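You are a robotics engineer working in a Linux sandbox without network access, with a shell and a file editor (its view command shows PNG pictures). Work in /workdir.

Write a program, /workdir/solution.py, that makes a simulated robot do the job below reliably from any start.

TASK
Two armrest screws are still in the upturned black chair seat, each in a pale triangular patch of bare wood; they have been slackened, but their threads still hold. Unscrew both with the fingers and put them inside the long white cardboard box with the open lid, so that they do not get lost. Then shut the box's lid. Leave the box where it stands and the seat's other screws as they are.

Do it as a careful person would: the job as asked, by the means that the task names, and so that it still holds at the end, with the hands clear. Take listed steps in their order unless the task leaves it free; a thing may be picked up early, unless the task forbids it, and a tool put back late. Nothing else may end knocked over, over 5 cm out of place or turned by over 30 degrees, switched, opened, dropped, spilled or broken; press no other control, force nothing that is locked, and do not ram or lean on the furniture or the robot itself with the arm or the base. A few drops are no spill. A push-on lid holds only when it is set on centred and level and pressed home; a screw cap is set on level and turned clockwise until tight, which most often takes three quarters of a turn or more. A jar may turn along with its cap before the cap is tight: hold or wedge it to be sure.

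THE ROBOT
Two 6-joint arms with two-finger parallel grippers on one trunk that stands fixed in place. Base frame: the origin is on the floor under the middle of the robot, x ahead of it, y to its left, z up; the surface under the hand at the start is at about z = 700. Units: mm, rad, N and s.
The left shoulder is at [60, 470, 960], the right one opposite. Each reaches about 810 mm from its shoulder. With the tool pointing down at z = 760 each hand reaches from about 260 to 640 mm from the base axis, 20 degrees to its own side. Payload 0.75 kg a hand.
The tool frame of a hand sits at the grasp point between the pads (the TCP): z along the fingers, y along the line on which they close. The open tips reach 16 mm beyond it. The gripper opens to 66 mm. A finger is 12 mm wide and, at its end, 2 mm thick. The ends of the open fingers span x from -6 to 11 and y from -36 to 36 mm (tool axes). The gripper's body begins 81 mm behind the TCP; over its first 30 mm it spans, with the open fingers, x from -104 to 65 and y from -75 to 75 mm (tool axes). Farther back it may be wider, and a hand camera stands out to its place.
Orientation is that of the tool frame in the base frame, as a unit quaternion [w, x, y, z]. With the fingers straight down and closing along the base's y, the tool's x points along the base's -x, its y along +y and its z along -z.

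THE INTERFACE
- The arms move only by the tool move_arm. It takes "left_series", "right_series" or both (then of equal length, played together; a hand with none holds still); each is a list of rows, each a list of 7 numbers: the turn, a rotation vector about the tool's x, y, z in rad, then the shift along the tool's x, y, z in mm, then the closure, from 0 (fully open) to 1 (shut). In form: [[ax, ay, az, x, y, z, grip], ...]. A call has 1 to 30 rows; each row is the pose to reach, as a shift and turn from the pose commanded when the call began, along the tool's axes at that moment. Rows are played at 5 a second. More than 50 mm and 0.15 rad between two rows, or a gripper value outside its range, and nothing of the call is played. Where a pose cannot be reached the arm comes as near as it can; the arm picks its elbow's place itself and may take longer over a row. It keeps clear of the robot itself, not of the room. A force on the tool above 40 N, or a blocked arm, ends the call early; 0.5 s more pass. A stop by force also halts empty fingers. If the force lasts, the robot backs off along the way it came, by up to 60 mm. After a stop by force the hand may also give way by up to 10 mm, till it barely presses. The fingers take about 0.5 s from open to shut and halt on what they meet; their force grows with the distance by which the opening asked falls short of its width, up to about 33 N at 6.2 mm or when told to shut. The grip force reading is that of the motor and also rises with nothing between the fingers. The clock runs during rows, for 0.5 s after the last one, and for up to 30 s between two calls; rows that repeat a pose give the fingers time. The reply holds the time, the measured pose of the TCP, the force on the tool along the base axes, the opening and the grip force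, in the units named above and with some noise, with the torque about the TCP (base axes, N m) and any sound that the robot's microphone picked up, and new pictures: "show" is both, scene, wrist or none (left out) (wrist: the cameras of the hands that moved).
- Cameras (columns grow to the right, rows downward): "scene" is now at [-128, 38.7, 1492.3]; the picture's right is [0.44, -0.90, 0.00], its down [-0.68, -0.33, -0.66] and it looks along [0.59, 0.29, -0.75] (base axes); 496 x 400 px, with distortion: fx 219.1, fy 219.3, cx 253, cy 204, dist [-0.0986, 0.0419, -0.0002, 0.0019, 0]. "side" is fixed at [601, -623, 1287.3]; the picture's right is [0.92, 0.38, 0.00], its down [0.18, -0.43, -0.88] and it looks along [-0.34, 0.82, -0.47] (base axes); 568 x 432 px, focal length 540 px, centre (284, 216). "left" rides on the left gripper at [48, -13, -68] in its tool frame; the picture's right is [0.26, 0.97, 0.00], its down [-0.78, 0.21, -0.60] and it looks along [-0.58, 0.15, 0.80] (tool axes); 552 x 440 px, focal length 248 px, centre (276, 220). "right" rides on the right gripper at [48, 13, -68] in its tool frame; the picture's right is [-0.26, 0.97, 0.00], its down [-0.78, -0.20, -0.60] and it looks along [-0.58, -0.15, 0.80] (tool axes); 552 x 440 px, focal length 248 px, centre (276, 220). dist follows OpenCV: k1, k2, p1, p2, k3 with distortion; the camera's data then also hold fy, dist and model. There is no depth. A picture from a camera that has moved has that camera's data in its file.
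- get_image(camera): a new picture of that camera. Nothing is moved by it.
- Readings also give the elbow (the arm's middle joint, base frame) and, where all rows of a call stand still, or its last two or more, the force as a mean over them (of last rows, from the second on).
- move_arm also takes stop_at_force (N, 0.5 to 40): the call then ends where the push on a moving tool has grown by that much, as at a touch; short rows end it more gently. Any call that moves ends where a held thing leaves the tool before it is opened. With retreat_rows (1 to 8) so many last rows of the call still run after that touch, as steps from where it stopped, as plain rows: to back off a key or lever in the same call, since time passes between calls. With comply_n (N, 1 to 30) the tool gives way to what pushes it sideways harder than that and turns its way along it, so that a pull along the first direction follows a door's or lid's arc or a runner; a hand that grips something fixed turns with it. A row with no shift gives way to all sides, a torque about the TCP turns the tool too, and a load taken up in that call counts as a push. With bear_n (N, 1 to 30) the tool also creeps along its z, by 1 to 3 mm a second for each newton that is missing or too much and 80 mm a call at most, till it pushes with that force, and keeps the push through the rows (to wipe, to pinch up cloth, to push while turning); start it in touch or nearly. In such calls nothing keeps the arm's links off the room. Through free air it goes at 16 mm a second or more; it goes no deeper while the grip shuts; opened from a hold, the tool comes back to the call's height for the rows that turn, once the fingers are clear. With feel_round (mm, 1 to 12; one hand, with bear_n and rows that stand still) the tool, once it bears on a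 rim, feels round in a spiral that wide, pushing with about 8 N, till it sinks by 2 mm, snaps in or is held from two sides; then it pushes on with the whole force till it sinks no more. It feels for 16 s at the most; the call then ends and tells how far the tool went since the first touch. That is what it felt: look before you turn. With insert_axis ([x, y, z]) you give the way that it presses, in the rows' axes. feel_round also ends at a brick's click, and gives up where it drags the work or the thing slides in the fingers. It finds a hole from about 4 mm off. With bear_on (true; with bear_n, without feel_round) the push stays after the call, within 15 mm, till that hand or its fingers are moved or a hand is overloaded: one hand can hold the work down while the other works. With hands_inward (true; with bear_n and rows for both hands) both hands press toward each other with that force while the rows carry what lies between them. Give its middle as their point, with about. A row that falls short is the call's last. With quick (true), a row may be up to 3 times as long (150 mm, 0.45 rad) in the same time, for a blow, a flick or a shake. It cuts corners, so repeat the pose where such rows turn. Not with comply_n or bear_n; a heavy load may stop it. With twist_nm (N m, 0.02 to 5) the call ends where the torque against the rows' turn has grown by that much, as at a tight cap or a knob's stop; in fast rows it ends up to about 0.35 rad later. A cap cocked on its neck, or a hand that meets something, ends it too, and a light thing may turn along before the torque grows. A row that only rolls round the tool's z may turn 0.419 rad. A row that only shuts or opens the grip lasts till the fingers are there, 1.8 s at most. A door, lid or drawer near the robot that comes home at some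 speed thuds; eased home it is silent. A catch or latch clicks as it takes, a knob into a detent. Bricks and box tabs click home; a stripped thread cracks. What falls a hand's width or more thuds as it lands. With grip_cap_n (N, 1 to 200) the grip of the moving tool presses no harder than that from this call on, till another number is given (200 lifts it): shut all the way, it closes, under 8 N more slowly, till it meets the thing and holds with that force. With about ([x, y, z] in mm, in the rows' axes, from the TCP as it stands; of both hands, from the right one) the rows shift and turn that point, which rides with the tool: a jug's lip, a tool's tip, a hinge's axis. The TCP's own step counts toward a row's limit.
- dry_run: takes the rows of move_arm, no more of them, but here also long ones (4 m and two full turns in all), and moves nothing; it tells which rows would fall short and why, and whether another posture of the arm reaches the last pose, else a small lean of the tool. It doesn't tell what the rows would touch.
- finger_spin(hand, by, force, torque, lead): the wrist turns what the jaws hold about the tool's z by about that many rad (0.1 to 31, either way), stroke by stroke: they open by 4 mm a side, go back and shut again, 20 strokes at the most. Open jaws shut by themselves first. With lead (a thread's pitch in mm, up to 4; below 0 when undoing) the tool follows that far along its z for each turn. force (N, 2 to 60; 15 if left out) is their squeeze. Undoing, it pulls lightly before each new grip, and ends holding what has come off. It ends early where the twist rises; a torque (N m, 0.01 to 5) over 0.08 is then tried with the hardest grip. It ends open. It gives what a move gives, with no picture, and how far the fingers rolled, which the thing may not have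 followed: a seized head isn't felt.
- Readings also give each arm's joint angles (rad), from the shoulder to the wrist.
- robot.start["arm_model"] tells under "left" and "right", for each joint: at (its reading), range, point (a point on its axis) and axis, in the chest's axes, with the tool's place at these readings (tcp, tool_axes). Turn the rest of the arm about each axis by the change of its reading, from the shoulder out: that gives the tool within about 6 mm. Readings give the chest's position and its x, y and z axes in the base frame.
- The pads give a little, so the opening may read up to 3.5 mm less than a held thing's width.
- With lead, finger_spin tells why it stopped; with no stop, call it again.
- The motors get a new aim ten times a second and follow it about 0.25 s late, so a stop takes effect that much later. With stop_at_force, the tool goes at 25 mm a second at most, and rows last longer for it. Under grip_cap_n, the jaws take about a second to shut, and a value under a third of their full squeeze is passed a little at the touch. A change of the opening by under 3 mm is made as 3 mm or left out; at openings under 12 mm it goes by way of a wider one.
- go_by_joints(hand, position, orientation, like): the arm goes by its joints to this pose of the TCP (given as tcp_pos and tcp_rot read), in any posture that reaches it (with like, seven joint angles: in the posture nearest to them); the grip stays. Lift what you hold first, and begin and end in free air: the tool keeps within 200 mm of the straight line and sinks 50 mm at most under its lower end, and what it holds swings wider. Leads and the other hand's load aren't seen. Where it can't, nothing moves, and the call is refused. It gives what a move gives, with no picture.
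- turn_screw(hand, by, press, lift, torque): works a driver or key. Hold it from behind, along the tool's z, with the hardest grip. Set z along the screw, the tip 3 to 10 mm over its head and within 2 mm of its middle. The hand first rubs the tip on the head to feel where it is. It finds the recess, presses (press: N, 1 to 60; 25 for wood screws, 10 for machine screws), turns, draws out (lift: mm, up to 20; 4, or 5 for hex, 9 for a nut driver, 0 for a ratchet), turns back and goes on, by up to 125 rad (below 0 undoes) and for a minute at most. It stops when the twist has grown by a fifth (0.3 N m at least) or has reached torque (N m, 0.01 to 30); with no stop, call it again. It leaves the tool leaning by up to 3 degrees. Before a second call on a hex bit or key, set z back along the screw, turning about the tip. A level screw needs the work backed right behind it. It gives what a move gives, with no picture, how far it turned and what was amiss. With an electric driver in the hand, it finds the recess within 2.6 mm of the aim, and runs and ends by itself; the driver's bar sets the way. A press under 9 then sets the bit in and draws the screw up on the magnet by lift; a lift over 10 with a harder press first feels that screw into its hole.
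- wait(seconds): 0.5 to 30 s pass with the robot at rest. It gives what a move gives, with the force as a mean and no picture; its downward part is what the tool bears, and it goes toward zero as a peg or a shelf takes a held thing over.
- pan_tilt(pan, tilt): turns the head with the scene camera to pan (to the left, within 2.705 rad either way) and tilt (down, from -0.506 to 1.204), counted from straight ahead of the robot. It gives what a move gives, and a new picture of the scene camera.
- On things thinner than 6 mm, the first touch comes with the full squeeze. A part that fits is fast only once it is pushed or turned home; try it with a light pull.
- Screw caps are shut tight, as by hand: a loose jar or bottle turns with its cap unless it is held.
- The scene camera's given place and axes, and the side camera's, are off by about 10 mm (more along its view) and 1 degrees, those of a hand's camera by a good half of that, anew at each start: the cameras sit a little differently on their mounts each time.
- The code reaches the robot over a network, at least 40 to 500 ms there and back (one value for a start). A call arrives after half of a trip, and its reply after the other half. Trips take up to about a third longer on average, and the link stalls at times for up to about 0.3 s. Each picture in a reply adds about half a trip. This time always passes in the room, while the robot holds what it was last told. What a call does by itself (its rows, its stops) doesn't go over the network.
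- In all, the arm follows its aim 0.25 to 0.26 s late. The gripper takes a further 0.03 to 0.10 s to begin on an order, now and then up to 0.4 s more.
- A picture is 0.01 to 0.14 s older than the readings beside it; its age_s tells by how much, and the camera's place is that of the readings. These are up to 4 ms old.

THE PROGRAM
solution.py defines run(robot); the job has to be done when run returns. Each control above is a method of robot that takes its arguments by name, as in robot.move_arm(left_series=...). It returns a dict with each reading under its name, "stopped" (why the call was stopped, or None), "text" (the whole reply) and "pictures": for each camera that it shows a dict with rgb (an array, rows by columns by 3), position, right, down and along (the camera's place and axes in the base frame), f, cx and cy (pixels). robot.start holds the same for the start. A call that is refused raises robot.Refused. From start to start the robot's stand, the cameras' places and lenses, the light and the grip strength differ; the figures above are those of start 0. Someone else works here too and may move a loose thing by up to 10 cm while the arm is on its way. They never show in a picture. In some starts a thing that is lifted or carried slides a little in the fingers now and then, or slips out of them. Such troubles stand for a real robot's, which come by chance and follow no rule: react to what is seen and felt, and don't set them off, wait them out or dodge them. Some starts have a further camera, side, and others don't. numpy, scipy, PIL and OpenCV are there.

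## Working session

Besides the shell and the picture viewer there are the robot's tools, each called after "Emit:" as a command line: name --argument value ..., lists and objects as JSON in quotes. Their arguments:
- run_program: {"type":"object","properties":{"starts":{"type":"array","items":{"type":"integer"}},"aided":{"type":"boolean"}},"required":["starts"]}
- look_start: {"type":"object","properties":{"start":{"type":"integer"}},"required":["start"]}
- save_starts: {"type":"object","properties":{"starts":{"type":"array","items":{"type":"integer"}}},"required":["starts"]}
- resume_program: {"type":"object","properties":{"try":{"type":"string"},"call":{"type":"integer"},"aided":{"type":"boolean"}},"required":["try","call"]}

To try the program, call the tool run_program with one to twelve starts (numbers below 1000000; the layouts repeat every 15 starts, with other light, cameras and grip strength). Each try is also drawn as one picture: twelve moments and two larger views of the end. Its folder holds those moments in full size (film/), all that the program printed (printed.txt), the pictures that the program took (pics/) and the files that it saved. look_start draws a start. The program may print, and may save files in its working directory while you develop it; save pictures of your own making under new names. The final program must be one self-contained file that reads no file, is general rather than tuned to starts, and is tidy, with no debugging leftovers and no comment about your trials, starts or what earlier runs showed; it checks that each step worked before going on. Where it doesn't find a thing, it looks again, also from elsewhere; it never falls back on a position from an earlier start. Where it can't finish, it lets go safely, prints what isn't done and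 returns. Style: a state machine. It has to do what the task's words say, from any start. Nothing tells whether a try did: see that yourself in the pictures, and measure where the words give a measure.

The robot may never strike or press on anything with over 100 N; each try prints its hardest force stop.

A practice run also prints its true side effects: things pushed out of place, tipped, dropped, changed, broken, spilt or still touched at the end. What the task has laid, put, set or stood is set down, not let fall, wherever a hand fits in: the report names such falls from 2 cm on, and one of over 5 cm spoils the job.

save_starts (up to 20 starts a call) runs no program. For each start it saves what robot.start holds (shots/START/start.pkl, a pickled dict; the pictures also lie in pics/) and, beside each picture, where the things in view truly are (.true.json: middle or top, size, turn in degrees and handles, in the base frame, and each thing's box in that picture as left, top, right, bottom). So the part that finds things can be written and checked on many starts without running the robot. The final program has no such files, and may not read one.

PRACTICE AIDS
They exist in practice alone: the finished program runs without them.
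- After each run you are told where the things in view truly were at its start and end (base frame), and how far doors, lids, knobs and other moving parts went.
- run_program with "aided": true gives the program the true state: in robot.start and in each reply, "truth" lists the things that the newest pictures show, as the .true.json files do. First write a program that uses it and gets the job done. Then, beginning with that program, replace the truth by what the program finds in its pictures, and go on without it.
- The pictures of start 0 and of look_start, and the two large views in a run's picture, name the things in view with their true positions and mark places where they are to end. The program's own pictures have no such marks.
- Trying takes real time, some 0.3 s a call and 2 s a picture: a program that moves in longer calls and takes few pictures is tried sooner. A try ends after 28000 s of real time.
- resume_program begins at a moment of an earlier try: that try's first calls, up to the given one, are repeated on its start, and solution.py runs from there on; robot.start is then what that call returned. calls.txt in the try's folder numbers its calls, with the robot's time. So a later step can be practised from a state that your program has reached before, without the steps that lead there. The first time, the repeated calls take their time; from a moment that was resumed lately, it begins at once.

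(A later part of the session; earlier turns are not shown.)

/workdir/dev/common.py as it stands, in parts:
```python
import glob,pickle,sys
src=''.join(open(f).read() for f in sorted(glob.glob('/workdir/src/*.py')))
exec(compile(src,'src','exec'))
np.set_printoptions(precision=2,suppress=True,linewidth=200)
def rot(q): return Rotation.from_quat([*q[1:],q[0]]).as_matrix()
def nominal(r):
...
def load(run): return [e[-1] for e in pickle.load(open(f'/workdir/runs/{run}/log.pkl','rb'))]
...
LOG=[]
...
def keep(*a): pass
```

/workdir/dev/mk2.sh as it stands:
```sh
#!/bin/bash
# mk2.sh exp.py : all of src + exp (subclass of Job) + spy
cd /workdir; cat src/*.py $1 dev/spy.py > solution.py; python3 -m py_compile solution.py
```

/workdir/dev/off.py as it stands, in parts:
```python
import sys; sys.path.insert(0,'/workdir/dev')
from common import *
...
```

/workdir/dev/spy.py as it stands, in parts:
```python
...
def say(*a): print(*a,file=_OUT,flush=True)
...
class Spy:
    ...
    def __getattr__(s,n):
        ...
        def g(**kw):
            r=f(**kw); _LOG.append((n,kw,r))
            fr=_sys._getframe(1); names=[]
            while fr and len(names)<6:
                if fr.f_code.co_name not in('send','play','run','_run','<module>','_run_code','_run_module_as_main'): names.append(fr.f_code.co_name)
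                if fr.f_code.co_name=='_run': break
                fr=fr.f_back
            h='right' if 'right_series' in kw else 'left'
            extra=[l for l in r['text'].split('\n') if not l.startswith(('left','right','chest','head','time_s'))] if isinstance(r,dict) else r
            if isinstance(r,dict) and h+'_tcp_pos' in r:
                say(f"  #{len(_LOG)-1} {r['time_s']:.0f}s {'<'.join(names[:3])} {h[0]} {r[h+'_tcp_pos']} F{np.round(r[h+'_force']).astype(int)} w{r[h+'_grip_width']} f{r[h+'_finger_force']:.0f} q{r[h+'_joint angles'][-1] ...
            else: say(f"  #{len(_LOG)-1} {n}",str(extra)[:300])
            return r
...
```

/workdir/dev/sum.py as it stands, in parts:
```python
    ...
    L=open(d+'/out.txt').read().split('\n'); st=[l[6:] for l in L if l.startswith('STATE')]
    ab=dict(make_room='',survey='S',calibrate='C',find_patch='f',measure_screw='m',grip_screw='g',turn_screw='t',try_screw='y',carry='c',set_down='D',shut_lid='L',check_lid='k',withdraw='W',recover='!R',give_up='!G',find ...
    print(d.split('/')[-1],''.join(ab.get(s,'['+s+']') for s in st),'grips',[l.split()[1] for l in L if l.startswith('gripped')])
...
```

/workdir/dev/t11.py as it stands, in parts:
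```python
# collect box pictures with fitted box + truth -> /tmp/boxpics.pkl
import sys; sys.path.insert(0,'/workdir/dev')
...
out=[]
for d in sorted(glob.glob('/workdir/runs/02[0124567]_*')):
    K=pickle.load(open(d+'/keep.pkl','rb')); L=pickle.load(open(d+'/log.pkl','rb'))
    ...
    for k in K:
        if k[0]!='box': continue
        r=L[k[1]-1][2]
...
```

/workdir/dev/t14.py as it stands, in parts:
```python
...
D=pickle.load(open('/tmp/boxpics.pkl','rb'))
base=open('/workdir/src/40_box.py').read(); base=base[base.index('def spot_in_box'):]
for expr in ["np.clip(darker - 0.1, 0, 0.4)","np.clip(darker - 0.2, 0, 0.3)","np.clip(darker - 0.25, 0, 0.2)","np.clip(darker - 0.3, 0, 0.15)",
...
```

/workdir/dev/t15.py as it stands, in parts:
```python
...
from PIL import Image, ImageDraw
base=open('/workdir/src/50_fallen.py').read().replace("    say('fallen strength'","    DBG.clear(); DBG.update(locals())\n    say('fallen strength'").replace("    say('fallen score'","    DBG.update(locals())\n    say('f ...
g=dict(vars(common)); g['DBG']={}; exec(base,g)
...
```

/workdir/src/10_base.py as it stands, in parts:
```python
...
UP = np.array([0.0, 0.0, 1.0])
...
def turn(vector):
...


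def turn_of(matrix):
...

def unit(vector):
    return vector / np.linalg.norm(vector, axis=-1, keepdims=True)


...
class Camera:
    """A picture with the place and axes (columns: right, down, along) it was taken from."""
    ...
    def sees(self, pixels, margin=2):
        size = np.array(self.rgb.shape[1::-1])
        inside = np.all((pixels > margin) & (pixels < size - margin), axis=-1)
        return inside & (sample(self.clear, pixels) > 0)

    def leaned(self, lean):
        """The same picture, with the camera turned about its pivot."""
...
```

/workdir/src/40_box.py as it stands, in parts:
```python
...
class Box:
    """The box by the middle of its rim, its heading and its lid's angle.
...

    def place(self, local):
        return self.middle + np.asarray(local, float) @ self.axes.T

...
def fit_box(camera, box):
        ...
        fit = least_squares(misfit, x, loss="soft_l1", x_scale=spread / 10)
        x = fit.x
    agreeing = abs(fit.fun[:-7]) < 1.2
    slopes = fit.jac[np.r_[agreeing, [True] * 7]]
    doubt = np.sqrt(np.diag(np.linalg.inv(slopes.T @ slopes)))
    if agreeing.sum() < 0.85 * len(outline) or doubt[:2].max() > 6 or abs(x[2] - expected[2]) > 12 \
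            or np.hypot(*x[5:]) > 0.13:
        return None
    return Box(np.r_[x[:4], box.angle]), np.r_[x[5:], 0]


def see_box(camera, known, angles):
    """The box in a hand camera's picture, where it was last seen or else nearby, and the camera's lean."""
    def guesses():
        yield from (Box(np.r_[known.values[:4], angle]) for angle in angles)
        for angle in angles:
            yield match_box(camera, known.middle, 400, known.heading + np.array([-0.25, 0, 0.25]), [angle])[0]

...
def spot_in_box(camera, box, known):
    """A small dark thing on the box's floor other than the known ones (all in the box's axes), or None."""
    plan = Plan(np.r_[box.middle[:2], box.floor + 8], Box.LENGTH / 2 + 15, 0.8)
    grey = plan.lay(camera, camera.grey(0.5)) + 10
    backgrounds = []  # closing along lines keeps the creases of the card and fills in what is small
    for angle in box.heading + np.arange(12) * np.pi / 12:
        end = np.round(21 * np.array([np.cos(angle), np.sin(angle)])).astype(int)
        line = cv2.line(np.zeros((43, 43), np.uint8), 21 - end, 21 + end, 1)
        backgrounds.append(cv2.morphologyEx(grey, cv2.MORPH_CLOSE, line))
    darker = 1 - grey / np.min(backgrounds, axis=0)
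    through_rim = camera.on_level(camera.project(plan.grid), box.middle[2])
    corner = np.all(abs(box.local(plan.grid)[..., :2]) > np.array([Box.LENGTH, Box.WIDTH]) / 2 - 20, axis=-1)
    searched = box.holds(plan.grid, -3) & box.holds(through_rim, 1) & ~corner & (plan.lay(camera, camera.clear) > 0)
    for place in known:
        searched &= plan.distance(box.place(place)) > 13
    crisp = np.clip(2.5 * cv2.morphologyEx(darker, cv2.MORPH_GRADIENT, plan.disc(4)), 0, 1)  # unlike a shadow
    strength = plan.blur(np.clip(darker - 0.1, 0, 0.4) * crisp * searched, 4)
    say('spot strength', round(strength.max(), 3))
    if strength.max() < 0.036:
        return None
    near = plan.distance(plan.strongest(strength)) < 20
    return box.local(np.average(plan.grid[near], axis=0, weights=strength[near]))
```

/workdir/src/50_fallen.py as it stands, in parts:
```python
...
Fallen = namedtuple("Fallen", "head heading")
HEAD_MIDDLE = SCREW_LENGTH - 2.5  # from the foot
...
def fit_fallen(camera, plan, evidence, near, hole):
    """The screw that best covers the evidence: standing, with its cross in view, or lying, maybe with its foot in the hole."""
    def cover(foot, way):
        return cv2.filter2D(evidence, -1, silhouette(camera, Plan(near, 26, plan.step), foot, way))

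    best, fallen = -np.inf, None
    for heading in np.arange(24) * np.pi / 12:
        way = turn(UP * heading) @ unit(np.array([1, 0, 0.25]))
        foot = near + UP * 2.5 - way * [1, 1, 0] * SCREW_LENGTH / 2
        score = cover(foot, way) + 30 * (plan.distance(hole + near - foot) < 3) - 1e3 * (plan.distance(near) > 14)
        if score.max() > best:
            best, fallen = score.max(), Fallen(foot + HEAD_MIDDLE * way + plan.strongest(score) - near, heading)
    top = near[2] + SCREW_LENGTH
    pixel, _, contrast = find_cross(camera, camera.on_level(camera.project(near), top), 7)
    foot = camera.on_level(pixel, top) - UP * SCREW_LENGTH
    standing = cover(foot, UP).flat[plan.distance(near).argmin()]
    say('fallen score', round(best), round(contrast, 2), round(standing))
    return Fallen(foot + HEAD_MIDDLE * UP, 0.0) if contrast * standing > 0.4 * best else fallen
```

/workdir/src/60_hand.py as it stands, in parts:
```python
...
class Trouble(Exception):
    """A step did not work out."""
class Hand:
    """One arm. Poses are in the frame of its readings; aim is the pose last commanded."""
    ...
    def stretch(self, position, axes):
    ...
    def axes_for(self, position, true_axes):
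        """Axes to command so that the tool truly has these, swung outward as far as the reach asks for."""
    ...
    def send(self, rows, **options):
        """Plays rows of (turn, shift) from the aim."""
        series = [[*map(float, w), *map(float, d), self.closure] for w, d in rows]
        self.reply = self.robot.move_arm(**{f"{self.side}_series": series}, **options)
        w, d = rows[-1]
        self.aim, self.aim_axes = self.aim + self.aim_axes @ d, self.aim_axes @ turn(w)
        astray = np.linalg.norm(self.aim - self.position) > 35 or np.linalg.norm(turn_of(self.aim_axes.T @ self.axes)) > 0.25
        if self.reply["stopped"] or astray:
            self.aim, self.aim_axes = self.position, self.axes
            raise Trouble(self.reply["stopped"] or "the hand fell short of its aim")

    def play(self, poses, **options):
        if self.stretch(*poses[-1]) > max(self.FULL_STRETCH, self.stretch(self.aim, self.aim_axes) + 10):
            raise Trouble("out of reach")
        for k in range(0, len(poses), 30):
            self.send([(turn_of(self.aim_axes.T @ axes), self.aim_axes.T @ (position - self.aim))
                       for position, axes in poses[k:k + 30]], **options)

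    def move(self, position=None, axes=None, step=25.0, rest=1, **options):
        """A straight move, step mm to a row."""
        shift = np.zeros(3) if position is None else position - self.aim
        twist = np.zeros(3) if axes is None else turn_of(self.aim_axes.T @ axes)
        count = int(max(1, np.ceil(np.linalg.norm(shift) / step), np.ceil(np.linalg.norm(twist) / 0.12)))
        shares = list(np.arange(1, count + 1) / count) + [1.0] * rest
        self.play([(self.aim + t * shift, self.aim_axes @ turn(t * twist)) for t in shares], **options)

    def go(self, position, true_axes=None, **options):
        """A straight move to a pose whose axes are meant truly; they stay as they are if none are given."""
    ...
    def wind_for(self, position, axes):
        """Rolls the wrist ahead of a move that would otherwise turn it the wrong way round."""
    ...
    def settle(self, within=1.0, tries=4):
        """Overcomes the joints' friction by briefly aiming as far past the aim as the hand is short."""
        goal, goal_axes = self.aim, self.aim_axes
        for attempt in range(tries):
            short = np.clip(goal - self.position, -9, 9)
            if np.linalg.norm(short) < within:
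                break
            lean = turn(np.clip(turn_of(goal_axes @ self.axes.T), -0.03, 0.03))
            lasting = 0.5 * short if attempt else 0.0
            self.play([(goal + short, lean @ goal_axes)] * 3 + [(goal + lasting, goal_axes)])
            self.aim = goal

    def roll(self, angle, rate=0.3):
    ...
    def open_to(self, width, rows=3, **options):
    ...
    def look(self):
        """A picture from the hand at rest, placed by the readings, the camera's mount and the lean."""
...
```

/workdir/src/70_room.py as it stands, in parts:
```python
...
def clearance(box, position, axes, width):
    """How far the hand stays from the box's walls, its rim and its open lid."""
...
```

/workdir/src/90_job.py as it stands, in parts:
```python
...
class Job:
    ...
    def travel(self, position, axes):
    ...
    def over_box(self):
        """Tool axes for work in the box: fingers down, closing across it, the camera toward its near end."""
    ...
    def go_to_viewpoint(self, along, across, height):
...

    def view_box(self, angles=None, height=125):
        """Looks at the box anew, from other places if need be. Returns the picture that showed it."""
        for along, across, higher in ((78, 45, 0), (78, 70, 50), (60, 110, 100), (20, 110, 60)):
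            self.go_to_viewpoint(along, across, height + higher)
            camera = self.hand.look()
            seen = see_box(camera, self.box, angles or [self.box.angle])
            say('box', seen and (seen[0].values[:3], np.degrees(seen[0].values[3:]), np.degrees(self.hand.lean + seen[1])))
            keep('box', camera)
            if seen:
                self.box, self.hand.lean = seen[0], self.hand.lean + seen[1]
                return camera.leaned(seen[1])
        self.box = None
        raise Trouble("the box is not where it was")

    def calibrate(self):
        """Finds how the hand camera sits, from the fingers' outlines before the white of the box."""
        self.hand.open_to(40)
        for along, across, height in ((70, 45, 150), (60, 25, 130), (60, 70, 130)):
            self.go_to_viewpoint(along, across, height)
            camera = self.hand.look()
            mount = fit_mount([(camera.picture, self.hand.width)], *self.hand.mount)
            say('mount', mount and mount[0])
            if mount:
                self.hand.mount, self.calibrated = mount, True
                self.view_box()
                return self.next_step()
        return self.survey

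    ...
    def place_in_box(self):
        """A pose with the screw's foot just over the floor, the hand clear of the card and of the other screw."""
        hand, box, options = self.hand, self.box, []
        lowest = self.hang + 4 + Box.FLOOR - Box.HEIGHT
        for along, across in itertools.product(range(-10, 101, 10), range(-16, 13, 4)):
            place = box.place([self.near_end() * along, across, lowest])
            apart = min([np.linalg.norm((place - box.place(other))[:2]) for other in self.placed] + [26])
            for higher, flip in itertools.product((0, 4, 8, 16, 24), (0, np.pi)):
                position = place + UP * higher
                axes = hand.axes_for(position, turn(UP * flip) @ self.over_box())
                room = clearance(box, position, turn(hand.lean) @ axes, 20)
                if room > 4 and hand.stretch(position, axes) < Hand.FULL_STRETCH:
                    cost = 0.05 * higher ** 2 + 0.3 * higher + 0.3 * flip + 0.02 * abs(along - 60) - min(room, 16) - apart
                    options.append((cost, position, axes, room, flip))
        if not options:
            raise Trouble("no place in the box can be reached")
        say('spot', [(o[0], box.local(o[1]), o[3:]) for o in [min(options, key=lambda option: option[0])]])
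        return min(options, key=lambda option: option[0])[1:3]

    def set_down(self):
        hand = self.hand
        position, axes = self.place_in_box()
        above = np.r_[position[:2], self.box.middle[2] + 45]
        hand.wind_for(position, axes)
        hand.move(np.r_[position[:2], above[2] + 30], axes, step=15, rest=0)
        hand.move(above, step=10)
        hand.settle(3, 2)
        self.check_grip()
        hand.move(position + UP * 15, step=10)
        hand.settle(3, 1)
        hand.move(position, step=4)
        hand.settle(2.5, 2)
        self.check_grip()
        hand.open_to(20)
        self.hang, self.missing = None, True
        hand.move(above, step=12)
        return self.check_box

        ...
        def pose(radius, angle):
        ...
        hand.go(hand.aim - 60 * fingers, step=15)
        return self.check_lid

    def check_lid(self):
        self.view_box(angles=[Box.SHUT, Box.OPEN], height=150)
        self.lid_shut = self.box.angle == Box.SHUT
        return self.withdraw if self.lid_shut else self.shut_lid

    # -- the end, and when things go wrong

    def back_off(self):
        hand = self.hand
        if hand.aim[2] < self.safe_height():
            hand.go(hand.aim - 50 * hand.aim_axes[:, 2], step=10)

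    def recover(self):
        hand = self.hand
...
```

```bash
cd /workdir && python3 - <<'E'
p='/workdir/src/60_hand.py'; s=open(p).read()
old=s[s.index('        astray = np.linalg.norm'):s.index('    def play(self')]
new='''        astray = np.linalg.norm(self.aim - self.position) > 35 or angle_between(self.aim_axes, self.axes) > 0.25
        if self.reply["stopped"] or astray or "out of reach" in self.reply["text"]:
            self.aim, self.aim_axes = self.position, self.axes
        if self.reply["stopped"] or astray:
            raise Trouble(self.reply["stopped"] or "the hand fell short of its aim")

'''
s=s.replace(old,new)
s=s.replace("np.ceil(np.linalg.norm(twist) / 0.12)))","np.ceil(np.linalg.norm(twist) / 0.12)))")
s=s.replace("            self.aim = goal\n","            self.aim = self.aim - lasting\n")
open(p,'w').write(s)
p='/workdir/src/10_base.py'; s=open(p).read()
s=s.replace('''def unit(vector):''','''def angle_between(axes, others):
    return np.linalg.norm(turn_of(axes.T @ others))


def unit(vector):''')
open(p,'w').write(s)
p='/workdir/src/90_job.py'; s=open(p).read()
old=s[s.index('            for higher, flip in itertools'):s.index('        if not options:')]
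new='''            for higher in (0, 4, 8, 16, 24):
                position = place + UP * higher
                axes = hand.axes_for(position, self.over_box())
                room = clearance(box, position, turn(hand.lean) @ axes, 20)
                if room > 4 and hand.stretch(position, axes) < Hand.FULL_STRETCH:
                    cost = 0.05 * higher ** 2 + 0.3 * higher + 0.02 * abs(along - 60) - min(room, 16) - apart
                    options.append((cost, position, axes, room))
'''
s=s.replace(old,new)
s=s.replace("        hand.wind_for(position, axes)\n        hand.move(np.r_[position[:2], above[2] + 30]","        hand.move(np.r_[position[:2], above[2] + 30]")
old=s[s.index('    def view_box(self'):s.index('    def calibrate(self):')]
new='''    def sight_box(self, angles, height):
        """Looks at the box anew, from other places if need be. Returns the picture that showed it, or None."""
        for along, across, higher in ((78, 45, 0), (78, 70, 50), (60, 110, 100), (20, 110, 60)):
            self.go_to_viewpoint(along, across, height + higher)
            camera = self.hand.look()
            seen = see_box(camera, self.box, angles)
            say('box', seen and (seen[0].values[:3], np.degrees(seen[0].values[3:]), np.degrees(self.hand.lean + seen[1])))
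            keep('box', camera)
            if seen:
                self.box, self.hand.lean = seen[0], self.hand.lean + seen[1]
                return camera.leaned(seen[1])
        return None

    def view_box(self):
        camera = self.sight_box([Box.OPEN], 125)
        if camera is None:
            self.box = None
            raise Trouble("the box is not where it was")
        return camera

'''
s=s.replace(old,new)
old=s[s.index("        hand.open_to(40)\n        first = min"):s.index('    # -- the end, and when')]
new='''        angles = np.arange(Box.OPEN + 0.38, 0.55, -0.09)
        behind = pose(Box.LID, angles[0])[0]
        hand.open_to(40)
        self.travel(behind - 90 * fingers, true_axes)
        hand.go(behind + UP * 10, step=10)
        hand.settle(5, 3)
        hand.play([pose(max(95, Box.LID - 8 * k), angle) for k, angle in enumerate(angles)])
        hand.go(hand.aim - 60 * fingers, step=15)
        return self.check_lid

    def check_lid(self):
        """A box that is seen neither shut nor open has its lid somewhere between; at the highest it stands upright."""
        if self.sight_box([Box.SHUT, Box.OPEN], 160) is None:
            self.box = self.box.with_lid(np.pi / 2)
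        self.lid_shut = self.box.angle == Box.SHUT
        return self.withdraw if self.lid_shut else self.shut_lid

'''
s=s.replace(old,new)
open(p,'w').write(s)
p='/workdir/src/40_box.py'; s=open(p).read()
s=s.replace('''    def place(self, local):''','''    def with_lid(self, angle):
        return Box(np.r_[self.values[:4], angle])

    def place(self, local):''')
s=s.replace("yield from (Box(np.r_[known.values[:4], angle]) for angle in angles)","yield from (known.with_lid(angle) for angle in angles)")
s=s.replace("return Box(np.r_[x[:4], box.angle]), np.r_[x[5:], 0]","return Box(x[:5]).with_lid(box.angle), np.r_[x[5:], 0]")
open(p,'w').write(s)
E
grep -E "^(fallen|picked)" runs/033_start4/out.txt | sed -E 's/array//; s/np.float64//' | tail -42 | tr '\n' '|' | cut -c1-1900; grep -h -A1 "^fallen score" runs/033_start{0,5,6,7,18,38,45}/out.txt | grep score | cut -d' ' -f3- | tr '\n' '|'
```

```text
fallen (([328.3, 301. , 763.9]), 180)|fallen strength 0.671|fallen score 48 0.69 9|fallen (([328. , 301. , 763.9]), 180)|picked 0.0 [ 1.3 -1.8  1.6]|fallen strength 0.26|fallen None|fallen strength 0.717|fallen score 51 0.91 10|fallen (([328.6, 302.9, 763.9]), 165)|fallen strength 0.679|fallen score 41 0.78 14|fallen (([327.4, 308. , 763.9]), 135)|picked 0.0 [-0.  -0.1 -0.7]|fallen strength 0.223|fallen None|fallen strength 0.661|fallen score 45 0.81 12|fallen (([328.3, 301. , 763.9]), 180)|fallen strength 0.348|fallen None|fallen strength 0.269|fallen None|fallen strength 0.709|fallen score 43 0.82 7|fallen (([328.6, 302.9, 763.9]), 165)|fallen strength 0.546|fallen score 36 0.8 12|fallen (([327.4, 308. , 763.9]), 135)|picked 0.0 [ 1.3 -1.   1.8]|fallen strength 0.268|fallen None|fallen strength 0.658|fallen score 46 0.9 13|fallen (([328.3, 301. , 763.9]), 180)|fallen strength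 0.735|fallen score 86 0.03 -68|fallen (([438.9, 381.3, 763.9]), 120)|fallen strength 0.448|fallen None|fallen strength 0.365|fallen None|
57 0.19 4|71 0.22 24|78 0.34 27|88 0.34 33|52 0.76 38|68 1.4 66|111 0.15 30|114 0.19 36|44 0.25 16|91 0.38 37|108 0.12 60|108 0.16 64|56 0.16 -2|61 0.24 13|58 0.12 14|86 0.28 26|64 0.27 3|68 0.28 30|102 0.21 51|110 0.22 75|81 0.08 29|101 0.2 37|58 0.41 64|65 0.7 75|67 0.15 6|59 0.19 21|70 0.27 23|81 0.31 26|
```

```bash
cd /workdir && python3 - <<'E'
p='/workdir/src/50_fallen.py'; s=open(p).read()
s=s.replace('''    return Fallen(foot + HEAD_MIDDLE * UP, 0.0) if contrast * standing > 0.4 * best else fallen
''','''    if contrast * standing > 0.4 * best:
        return Fallen(foot + HEAD_MIDDLE * UP, 0.0)
    return None if contrast > 0.55 and best < 55 else fallen  # a cross and little else is the empty hole
''')
open(p,'w').write(s)
E
sed -i "s#glob.glob('/workdir/runs/02\[0124567\]_\*')#glob.glob('/workdir/runs/02[6789]_*')+glob.glob('/workdir/runs/03[0-3]_*')#; s/if k\[0\]!='box'/if k[0] not in('box','box2')/" dev/t11.py && timeout 560 python3 dev/t11.py | tail -5
```

```text
/workdir/runs/033_start45 nofit
/workdir/runs/033_start45 nofit
/workdir/runs/033_start45 nofit
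/workdir/runs/033_start45 nofit
358 Counter({0: 153, 1: 134, 2: 71})
```

```bash
cd /workdir && cat > dev/t17.py <<'E'
import sys; sys.path.insert(0,'/workdir/dev')
import common
from common import *
exec(compile(common.src.replace('Box.WIDTH]) / 2 - 20, axis=-1)','Box.WIDTH]) / 2 - '+sys.argv[1]+', axis=-1)'),'s','exec'))
D=pickle.load(open('/tmp/boxpics.pkl','rb')); tp=[];fp=[]
for name,idx,cam,clear,bv,S,w in D:
    if w<60: continue
    c=Camera(**cam); c.clear=clear; b=Box(bv); known=[]
    for k in range(len(S)+1):
        p=spot_in_box(c,b,known); v=LOG[-1][1]
        if k<len(S):
            tp.append(v)
            if p is None: print('MISS',name,idx,v,S); break
            if min(np.linalg.norm((p-s)[:2]) for s in S)>14: print('FAR',name,idx,p,S)
            known.append(p)
        else:
            fp.append(v)
            if v>0.03: print('FP',name,idx,v,p,S)
np.set_printoptions(precision=3); print(sys.argv[1],len(fp),np.sort(tp)[:10]); print(np.sort(fp)[-10:])
E
(python3 dev/t17.py 20 > /tmp/a.txt & python3 dev/t17.py 10 > /tmp/b.txt; wait); cut -c1-150 /tmp/a.txt | tail -12; cut -c1-150 /tmp/b.txt | tail -14
```

```text
MISS /033_start4 287 0.004 [array([-41.,  -5., -33.]), array([108., -42., -33.])]
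MISS /033_start4 290 0.01 [array([-41.,  -5., -33.]), array([108., -42., -33.])]
MISS /033_start4 294 0.018 [array([-41.,  -5., -33.]), array([108., -42., -33.])]
MISS /033_start4 321 0.023 [array([-41.,  -5., -33.]), array([108., -42., -33.])]
MISS /033_start4 324 0.028 [array([-41.,  -5., -33.]), array([108., -42., -33.])]
MISS /033_start4 328 0.018 [array([-41.,  -5., -33.]), array([108., -42., -33.])]
MISS /033_start4 365 0.008 [array([-41.,  -5., -33.]), array([108., -42., -33.])]
MISS /033_start4 368 0.02 [array([-41.,  -5., -33.]), array([108., -42., -33.])]
MISS /033_start4 372 0.026 [array([-41.,  -5., -33.]), array([108., -42., -33.])]
MISS 033_start45 159 0.0 [array([-95.,   9., -33.])]
20 118 [0.    0.003 0.003 0.004 0.008 0.01  0.013 0.014 0.014 0.015]
[0.01  0.01  0.011 0.012 0.012 0.013 0.014 0.014 0.016 0.016]
FP 028_start37 120 0.032 None [array([-48.,   2., -28.]), array([-18.,   2., -28.])]
MISS 033_start18 200 0.019 [array([-96.,  17., -33.]), array([-114.,   31.,  -33.])]
MISS /033_start4 181 0.009 [array([-41.,  -5., -33.]), array([108., -42., -33.])]
MISS /033_start4 216 0.027 [array([-41.,  -5., -33.]), array([108., -42., -33.])]
MISS /033_start4 250 0.015 [array([-41.,  -5., -33.]), array([108., -42., -33.])]
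MISS /033_start4 287 0.009 [array([-41.,  -5., -33.]), array([108., -42., -33.])]
MISS /033_start4 321 0.023 [array([-41.,  -5., -33.]), array([108., -42., -33.])]
MISS /033_start4 324 0.029 [array([-41.,  -5., -33.]), array([108., -42., -33.])]
MISS /033_start4 365 0.011 [array([-41.,  -5., -33.]), array([108., -42., -33.])]
MISS 033_start45 159 0.012 [array([-95.,   9., -33.])]
FP /033_start5 64 0.035 None []
10 129 [0.009 0.009 0.011 0.012 0.015 0.019 0.023 0.027 0.029 0.039]
[0.022 0.022 0.022 0.023 0.024 0.024 0.025 0.027 0.032 0.035]
```

```bash
cd /workdir && cat > dev/e18.py <<'E'

class Cut(Job):
    """the first sweep of the lid ends early"""
    def shut_lid(self):
        if self.visits[self.shut_lid]==1:
            rng=np.random.default_rng(int(self.robot.start['pictures']['left']['rgb'][::50,::50].sum()))
            play=self.hand.play; n=int(rng.integers(10,21))
            def short(poses,**o): return play(poses[:n] if len(poses)>24 else poses,**o)
            self.hand.play=short
            try: return super().shut_lid()
            finally: del self.hand.play
        return super().shut_lid()
def run(robot): Cut(robot).run()
E
dev/mk2.sh dev/e18.py; sed -i "s/if not l.startswith(('left','right','chest','head','time_s'))/if not l.startswith(('left_','right_','left joints','right joints','chest','head','time_s'))/" dev/spy.py; dev/mk2.sh dev/e18.py; sed -i "s/search_box='?B'/write_off='X'/" dev/sum.py
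```

```text
(no output)
```

Emit:
run_program --starts '[45,6,18,0,7,44]' --aided true

```text
start 45: the program ran to its end; ended at 255 s after 156 calls; force stops 0; side effects: none; picture: runs/036_start45/film.png
truly, at the start (base frame, mm): chair seat middle [463.0, 246.0, 728.0], turned -90.0 degrees; long white box lid middle [350.0, 29.0, 814.0], turned to 150.0 degrees (shut 0.0, open 150.0); armrest screw middle [287.0, 195.0, 762.0], turned -90.0 degrees; plate screw middle [393.0, 160.0, 750.0], turned -90.0 degrees; long white box middle [350.0, -80.0, 742.0], turned 0.0 degrees; corner screw middle [300.0, 76.0, 750.0], turned -90.0 degrees; armrest screw middle [287.0, 310.0, 762.0], turned -90.0 degrees; plate screw middle [393.0, 365.0, 750.0], turned -90.0 degrees; plate screw middle [535.0, 160.0, 750.0], turned -90.0 degrees
truly, at the end (base frame, mm): chair seat middle [462.0, 246.0, 728.0], turned -90.0 degrees; long white box lid middle [350.0, -83.0, 785.0], turned to -0.0 degrees (shut 0.0, open 150.0); plate screw middle [392.0, 160.0, 750.0], turned -90.0 degrees; corner screw middle [299.0, 76.0, 750.0], turned -90.0 degrees; plate screw middle [392.0, 365.0, 750.0], turned -90.0 degrees; plate screw middle [534.0, 160.0, 750.0], turned -90.0 degrees; long white box middle [350.0, -81.0, 742.0], turned 0.0 degrees; armrest screw middle [262.0, -60.0, 709.0], turned 142.0 degrees; armrest screw middle [284.0, -78.0, 714.0], turned 110.0 degrees
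truly, parts that move: long white box lid turns from 0 (shut) to 150 (open) degrees: 150 at the start, -0 to 150 on the way, -0 at the end; tilt lock lever slides from 0 (shut) to 20 (open) mm: 0 at the start, 0 to 0 on the way, 0 at the end

start 6: the program ran to its end; ended at 280 s after 164 calls; force stops 0; side effects: none; picture: runs/036_start6/film.png
truly, at the start (base frame, mm): chair seat middle [463.0, 246.0, 728.0], turned -90.0 degrees; long white box lid middle [350.0, 29.0, 814.0], turned to 150.0 degrees (shut 0.0, open 150.0); plate screw middle [393.0, 160.0, 750.0], turned -90.0 degrees; armrest screw middle [287.0, 195.0, 762.0], turned -90.0 degrees; armrest screw middle [287.0, 310.0, 762.0], turned -90.0 degrees; plate screw middle [535.0, 160.0, 750.0], turned -90.0 degrees; plate screw middle [393.0, 365.0, 750.0], turned -90.0 degrees; long white box middle [350.0, -80.0, 742.0], turned 0.0 degrees
truly, at the end (base frame, mm): chair seat middle [462.0, 246.0, 728.0], turned -90.0 degrees; long white box lid middle [350.0, -83.0, 785.0], turned to -0.0 degrees (shut 0.0, open 150.0); corner screw middle [299.0, 76.0, 750.0], turned -90.0 degrees; plate screw middle [392.0, 365.0, 750.0], turned -90.0 degrees; long white box middle [350.0, -81.0, 742.0], turned 0.0 degrees
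truly, parts that move: long white box lid turns from 0 (shut) to 150 (open) degrees: 150 at the start, -0 to 150 on the way, -0 at the end; tilt lock lever slides from 0 (shut) to 20 (open) mm: 0 at the start, 0 to 0 on the way, 0 at the end

start 18: the program ran to its end; ended at 251 s after 149 calls; force stops 0; side effects: none; picture: runs/036_start18/film.png
truly, at the start (base frame, mm): chair seat middle [463.0, 246.0, 728.0], turned -90.0 degrees; long white box lid middle [350.0, 29.0, 814.0], turned to 150.0 degrees (shut 0.0, open 150.0); plate screw middle [393.0, 365.0, 750.0], turned -90.0 degrees; plate screw middle [393.0, 160.0, 750.0], turned -90.0 degrees; long white box middle [350.0, -80.0, 742.0], turned 0.0 degrees; plate screw middle [535.0, 365.0, 750.0], turned -90.0 degrees; plate screw middle [535.0, 160.0, 750.0], turned -90.0 degrees
truly, at the end (base frame, mm): chair seat middle [462.0, 246.0, 728.0], turned -90.0 degrees; long white box lid middle [350.0, -84.0, 785.0], turned to -0.0 degrees (shut 0.0, open 150.0); plate screw middle [392.0, 160.0, 750.0], turned -90.0 degrees; plate screw middle [393.0, 365.0, 750.0], turned -90.0 degrees; corner screw middle [299.0, 76.0, 750.0], turned -90.0 degrees; long white box middle [350.0, -82.0, 742.0], turned 0.0 degrees
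truly, parts that move: long white box lid turns from 0 (shut) to 150 (open) degrees: 150 at the start, -0 to 150 on the way, -0 at the end; tilt lock lever slides from 0 (shut) to 20 (open) mm: 0 at the start, 0 to 0 on the way, 0 at the end

start 0: the program ran to its end; ended at 270 s after 153 calls; force stops 0; side effects: none; picture: runs/036_start0/film.png
truly, at the start (base frame, mm): chair seat middle [463.0, 246.0, 728.0], turned -90.0 degrees; long white box lid middle [350.0, 29.0, 814.0], turned to 150.0 degrees (shut 0.0, open 150.0); armrest screw middle [287.0, 195.0, 762.0], turned -90.0 degrees; armrest screw middle [287.0, 310.0, 762.0], turned -90.0 degrees; plate screw middle [393.0, 160.0, 750.0], turned -90.0 degrees; plate screw middle [393.0, 365.0, 750.0], turned -90.0 degrees; long white box middle [350.0, -80.0, 742.0], turned 0.0 degrees; plate screw middle [535.0, 160.0, 750.0], turned -90.0 degrees; plate screw middle [535.0, 365.0, 750.0], turned -90.0 degrees
truly, at the end (base frame, mm): chair seat middle [463.0, 246.0, 728.0], turned -90.0 degrees; long white box lid middle [345.0, -81.0, 785.0], turned to -0.0 degrees (shut 0.0, open 150.0); corner screw middle [299.0, 76.0, 750.0], turned -90.0 degrees; plate screw middle [535.0, 160.0, 750.0], turned -90.0 degrees; plate screw middle [535.0, 365.0, 750.0], turned -90.0 degrees
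truly, parts that move: long white box lid turns from 0 (shut) to 150 (open) degrees: 150 at the start, -0 to 150 on the way, -0 at the end; tilt lock lever slides from 0 (shut) to 20 (open) mm: 0 at the start, 0 to 0 on the way, 0 at the end

start 7: the program ran to its end; ended at 238 s after 129 calls; force stops 0; side effects: none; picture: runs/036_start7/film.png
truly, at the start (base frame, mm): chair seat middle [512.0, 346.0, 728.0], turned -90.0 degrees; long white box lid middle [400.0, 129.0, 814.0], turned to 150.0 degrees (shut 0.0, open 150.0); long white box middle [400.0, 20.0, 742.0], turned 0.0 degrees; plate screw middle [443.0, 465.0, 750.0], turned -90.0 degrees; armrest screw middle [337.0, 410.0, 762.0], turned -90.0 degrees; plate screw middle [443.0, 260.0, 750.0], turned -90.0 degrees; plate screw middle [585.0, 465.0, 750.0], turned -90.0 degrees; plate screw middle [585.0, 260.0, 750.0], turned -90.0 degrees
truly, at the end (base frame, mm): chair seat middle [512.0, 346.0, 728.0], turned -90.0 degrees; long white box lid middle [400.0, 67.0, 843.0], turned to 79.7 degrees (shut 0.0, open 150.0); plate screw middle [443.0, 465.0, 750.0], turned -90.0 degrees; plate screw middle [442.0, 260.0, 750.0], turned -90.0 degrees; plate screw middle [584.0, 260.0, 750.0], turned -90.0 degrees; corner screw middle [349.0, 176.0, 750.0], turned -90.0 degrees
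truly, parts that move: long white box lid turns from 0 (shut) to 150 (open) degrees: 150 at the start, 79.7 to 150 on the way, 79.7 at the end; tilt lock lever slides from 0 (shut) to 20 (open) mm: 0 at the start, 0 to 0 on the way, 0 at the end

start 44: the program ran to its end; ended at 280 s after 155 calls; force stops 0; side effects: none; picture: runs/036_start44/film.png
truly, at the start (base frame, mm): chair seat middle [513.0, 296.0, 728.0], turned -90.0 degrees; long white box lid middle [400.0, 79.0, 814.0], turned to 150.0 degrees (shut 0.0, open 150.0); armrest screw middle [337.0, 245.0, 762.0], turned -90.0 degrees; armrest screw middle [337.0, 360.0, 762.0], turned -90.0 degrees; plate screw middle [443.0, 210.0, 750.0], turned -90.0 degrees; plate screw middle [443.0, 415.0, 750.0], turned -90.0 degrees; plate screw middle [585.0, 210.0, 750.0], turned -90.0 degrees; plate screw middle [585.0, 415.0, 750.0], turned -90.0 degrees; long white box middle [400.0, -30.0, 742.0], turned 0.0 degrees
truly, at the end (base frame, mm): chair seat middle [513.0, 296.0, 728.0], turned -90.0 degrees; long white box lid middle [400.0, -35.0, 785.0], turned to -0.0 degrees (shut 0.0, open 150.0); plate screw middle [443.0, 415.0, 750.0], turned -90.0 degrees; corner screw middle [350.0, 126.0, 750.0], turned -90.0 degrees; plate screw middle [585.0, 210.0, 750.0], turned -90.0 degrees; plate screw middle [585.0, 415.0, 750.0], turned -90.0 degrees; long white box middle [400.0, -33.0, 742.0], turned 0.0 degrees; armrest screw middle [351.0, -31.0, 714.0], turned 80.0 degrees
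truly, parts that move: long white box lid turns from 0 (shut) to 150 (open) degrees: 150 at the start, -0 to 150 on the way, -0 at the end; tilt lock lever slides from 0 (shut) to 20 (open) mm: 0 at the start, 0 to 0 on the way, 0 at the end
```

```bash
cd /workdir && python3 dev/sum.py 036; for s in 45 6 18 0 7 44; do echo "== $s"; sed -n '/STATE shut_lid/,$p' runs/036_start$s/out.txt | grep -E "^box|lid\[" | sed -E 's/.*(lid\[.*)/\1/; s/array//g' | tr '\n' '|' | cut -c1-420; echo; done; grep -h "out of reach" runs/036*/out.txt | cut -c1-200 | head -5; grep -hE "open_to<set_down" -B1 runs/036_start{45,6,18,0}/out.txt | sed -E 's/ F\[[^]]*\]//' | cut -c1-150; cat dev/lm.py
```

```text
036_start0 SCfmgtycDbfmgtycDbLkLkW grips ['11.3', '10.9']
036_start6 SCfmgtycDbfmgtycDbLkLkW grips ['10.9', '10.9']
036_start7 SCfmgtycDbfmgtycDbLkW grips ['12.6', '11.1']
036_start18 SCfmgtycDbfmgtycDbLkLkW grips ['11.0', '11.0']
036_start44 SCfmgtycDbfmgtycDbLkLkW grips ['12.5', '12.2']
036_start45 SCfmgtycDbfmgtycDbLkLkW grips ['11.2', '11.2']
== 45
lid[(350, -17, 843, 96.5)]|lid[(350, -17, 844, 96.3)]|box None|box None|box None|box None|lid[(350, -83, 785, -0.0)]|box (([355.4, -77.4, 784.2]), ([0.3, 0. ]), ([-1.9,  1.3,  0. ]))|

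== 6
lid[(350, -13, 843, 99.7)]|lid[(350, -14, 843, 99.6)]|box None|box None|box None|box None|lid[(350, -83, 785, -0.0)]|box (([350.6, -84.4, 787.7]), ([-2.4,  0. ]), ([-1.3,  1.8,  0. ]))|

== 18
lid[(350, -20, 844, 93.8)]|lid[(350, -21, 844, 93.7)]|box None|box None|box None|box None|lid[(350, -84, 785, -0.0)]|box (([355.6, -74.1, 786.8]), ([0.8, 0. ]), ([-1. , -0.6,  0. ]))|

== 0
lid[(345, -34, 842, 77.1)]|lid[(345, -34, 842, 77.0)]|box None|box None|box None|box None|lid[(345, -81, 785, -0.0)]|box (([351.4, -76.2, 784. ]), ([0.2, 0. ]), ([-2.4,  1.5,  0. ]))|

== 7
lid[(400, 67, 843, 79.9)]|lid[(400, 67, 843, 79.7)]|box (([401.7,  27.6, 783.7]), ([3.5, 0. ]), ([-1. , -1.5,  0. ]))|

== 44
lid[(400, 8, 842, 73.5)]|lid[(400, 8, 842, 73.4)]|box None|box None|box None|box None|lid[(400, -35, 785, -0.0)]|box (([405.8, -31.3, 787. ]), ([-4.9,  0. ]), ([-3.8,  1.8,  0. ]))|

  #54 86s settle<set_down l [265.5, -66.1, 736.2] w11.2 f24 q1.24  screw[(262, -70, 724, 1), (287, 195, 762, 0)]
  #55 88s move<open_to<set_down l [265.1, -64.6, 734.1] w20.2 f0 q1.24  screw[(262, -70, 714, 0), (287, 195, 762, 0)]
--
  #114 180s settle<set_down l [284.7, -71.6, 738.2] w11.2 f20 q1.21  screw[(283, -76, 726, 5), (262, -59, 709, 76)]
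  #115 181s move<open_to<set_down l [284.7, -71.5, 738.1] w20.2 f0 q1.21  screw[(283, -77, 714, 0), (262, -59, 709, 76)]
--
  #53 91s settle<set_down l [261.4, -73.4, 739.3] w10.9 f33 q1.20  screw[(263, -71, 723, 2), (287, 195, 762, 0)]
  #54 93s move<open_to<set_down l [262.0, -72.9, 739.0] w19.9 f0 q1.21  screw[(263, -71, 714, 0), (287, 195, 762, 0)]
--
  #122 201s move<set_down l [289.3, -87.0, 744.9] w10.9 f20 q1.18  screw[(291, -86, 729, 7), (263, -71, 714, 0)]
  #123 203s move<open_to<set_down l [289.5, -88.1, 745.2] w20.3 f0 q1.18  screw[(292, -88, 714, 0), (263, -71, 714, 0)]
--
  #53 86s settle<set_down l [266.6, -62.7, 739.2] w11.0 f23 q1.21  screw[(265, -67, 723, 1), (287, 195, 762, 0)]
  #54 88s move<open_to<set_down l [266.8, -62.5, 739.3] w20.1 f0 q1.21  screw[(265, -67, 714, 0), (287, 195, 762, 0)]
--
  #110 176s move<set_down l [295.5, -77.2, 743.3] w11.0 f25 q1.18  screw[(294, -84, 727, 7), (265, -67, 714, 0)]
  #111 178s move<open_to<set_down l [295.4, -77.0, 743.5] w20.0 f0 q1.18  screw[(295, -84, 714, 0), (265, -67, 714, 0)]
--
  #55 95s settle<set_down l [276.8, -74.2, 740.4] w11.1 f21 q1.23  screw[(274, -79, 727, 3), (287, 195, 762, 0)]
  #56 97s move<open_to<set_down l [276.7, -74.3, 740.1] w20.2 f0 q1.23  screw[(274, -79, 714, 0), (287, 195, 762, 0)]
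--
  #110 188s settle<set_down l [256.7, -65.1, 736.5] w11.1 f22 q1.25  screw[(253, -69, 724, 1), (273, -79, 714, 0)] box[(349, -80, 742, 0)]
  #111 189s move<open_to<set_down l [256.8, -64.7, 735.3] w20.2 f0 q1.25  screw[(253, -68, 714, 0), (272, -79, 714, 0)] box[(348, -79, 742, 0)] lid[(3
# lm.py run cols scale idx...  -> /tmp/m.png montage of pictures of log entries
import sys,pickle,numpy as np
from PIL import Image, ImageDraw
run,cols,scale=sys.argv[1],int(sys.argv[2]),float(sys.argv[3])
L=pickle.load(open(f'/workdir/runs/{run}/log.pkl','rb'))
ims=[]
for a in sys.argv[4:]:
    P=L[int(a)][-1]['pictures']; p=P.get('left') if a!='0' and 'left' in P else P.get('scene') or list(P.values())[0]
    m=Image.fromarray(np.asarray(p['rgb'])); m=m.resize((int(m.size[0]*scale),int(m.size[1]*scale)),Image.LANCZOS)
    ImageDraw.Draw(m).text((3,3),a,fill=(255,255,0)); ims.append(m)
w=max(i.size[0] for i in ims);h=max(i.size[1] for i in ims)
M=Image.new('RGB',(w*cols,h*((len(ims)+cols-1)//cols)))
for i,m in enumerate(ims): M.paste(m,((i%cols)*w,(i//cols)*h))
M.save('/tmp/m.png')
```

```bash
cd /workdir && ls && ls src dev runs | head -120 && wc -l src/*
```

```text
__pycache__
cams.py
dev
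m.png
m_left.png
m_right.png
m_scene.png
m_side.png
pics
runs
shots
solution.py
src
start0
summ.py
dev:
common.py
cr.py
crop.py
e1.py
e10.py
e11.py
e12.py
e13.py
e14.py
e15.py
e16.py
e17.py
e18.py
e2.py
e3.py
e4.py
e5.py
e6.py
e7.py
e8.py
e9.py
final.sh
fingerfit.pkl
fingerfit.py
lib0.py
lib1.py
lm.py
mk.sh
mk2.sh
mont.py
mounts.pkl
o.sh
off.py
pnp0.py
skew.py
sl.sh
solution_v1.py
spy.py
sum.py
t1.py
t10.py
t11.py
t12.py
t13.py
t14.py
t15.py
t16.py
t17.py
t2.py
t3.py
t4.py
t5.py
t6.py
t7.py
t8.py
t9.py
tilt.py

runs:
002_start0
003_start0
004_start0
004_start1
004_start10
004_start14
004_start2
004_start3
004_start4
004_start5
004_start6
004_start7
004_start8
004_start9
005_start0
005_start14
005_start3
005_start9
006_start0
006_start14
007_start0
007_start9
008_start9
009_start9
010_start9
011_start0
011_start9
012_start9
013_start9
014_start9
015_start9
016_start9
017_start9
018_start9
019_start0
019_start1
019_start2
020_start0
020_start10
020_start3
020_start4
020_start5
020_start6
020_start7
020_start8
021_start10
021_start11
021_start12
021_start13
021_start14
021_start15
021_start16
021_start17
021_start3
021_start7
022_start0
022_start11
022_start13
022_start18
022_start19
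  127 src/10_base.py
   96 src/20_fingers.py
   44 src/30_cross.py
   48 src/35_patch.py
  191 src/40_box.py
   95 src/50_fallen.py
  133 src/60_hand.py
   26 src/70_room.py
  499 src/90_job.py
 1259 total
```

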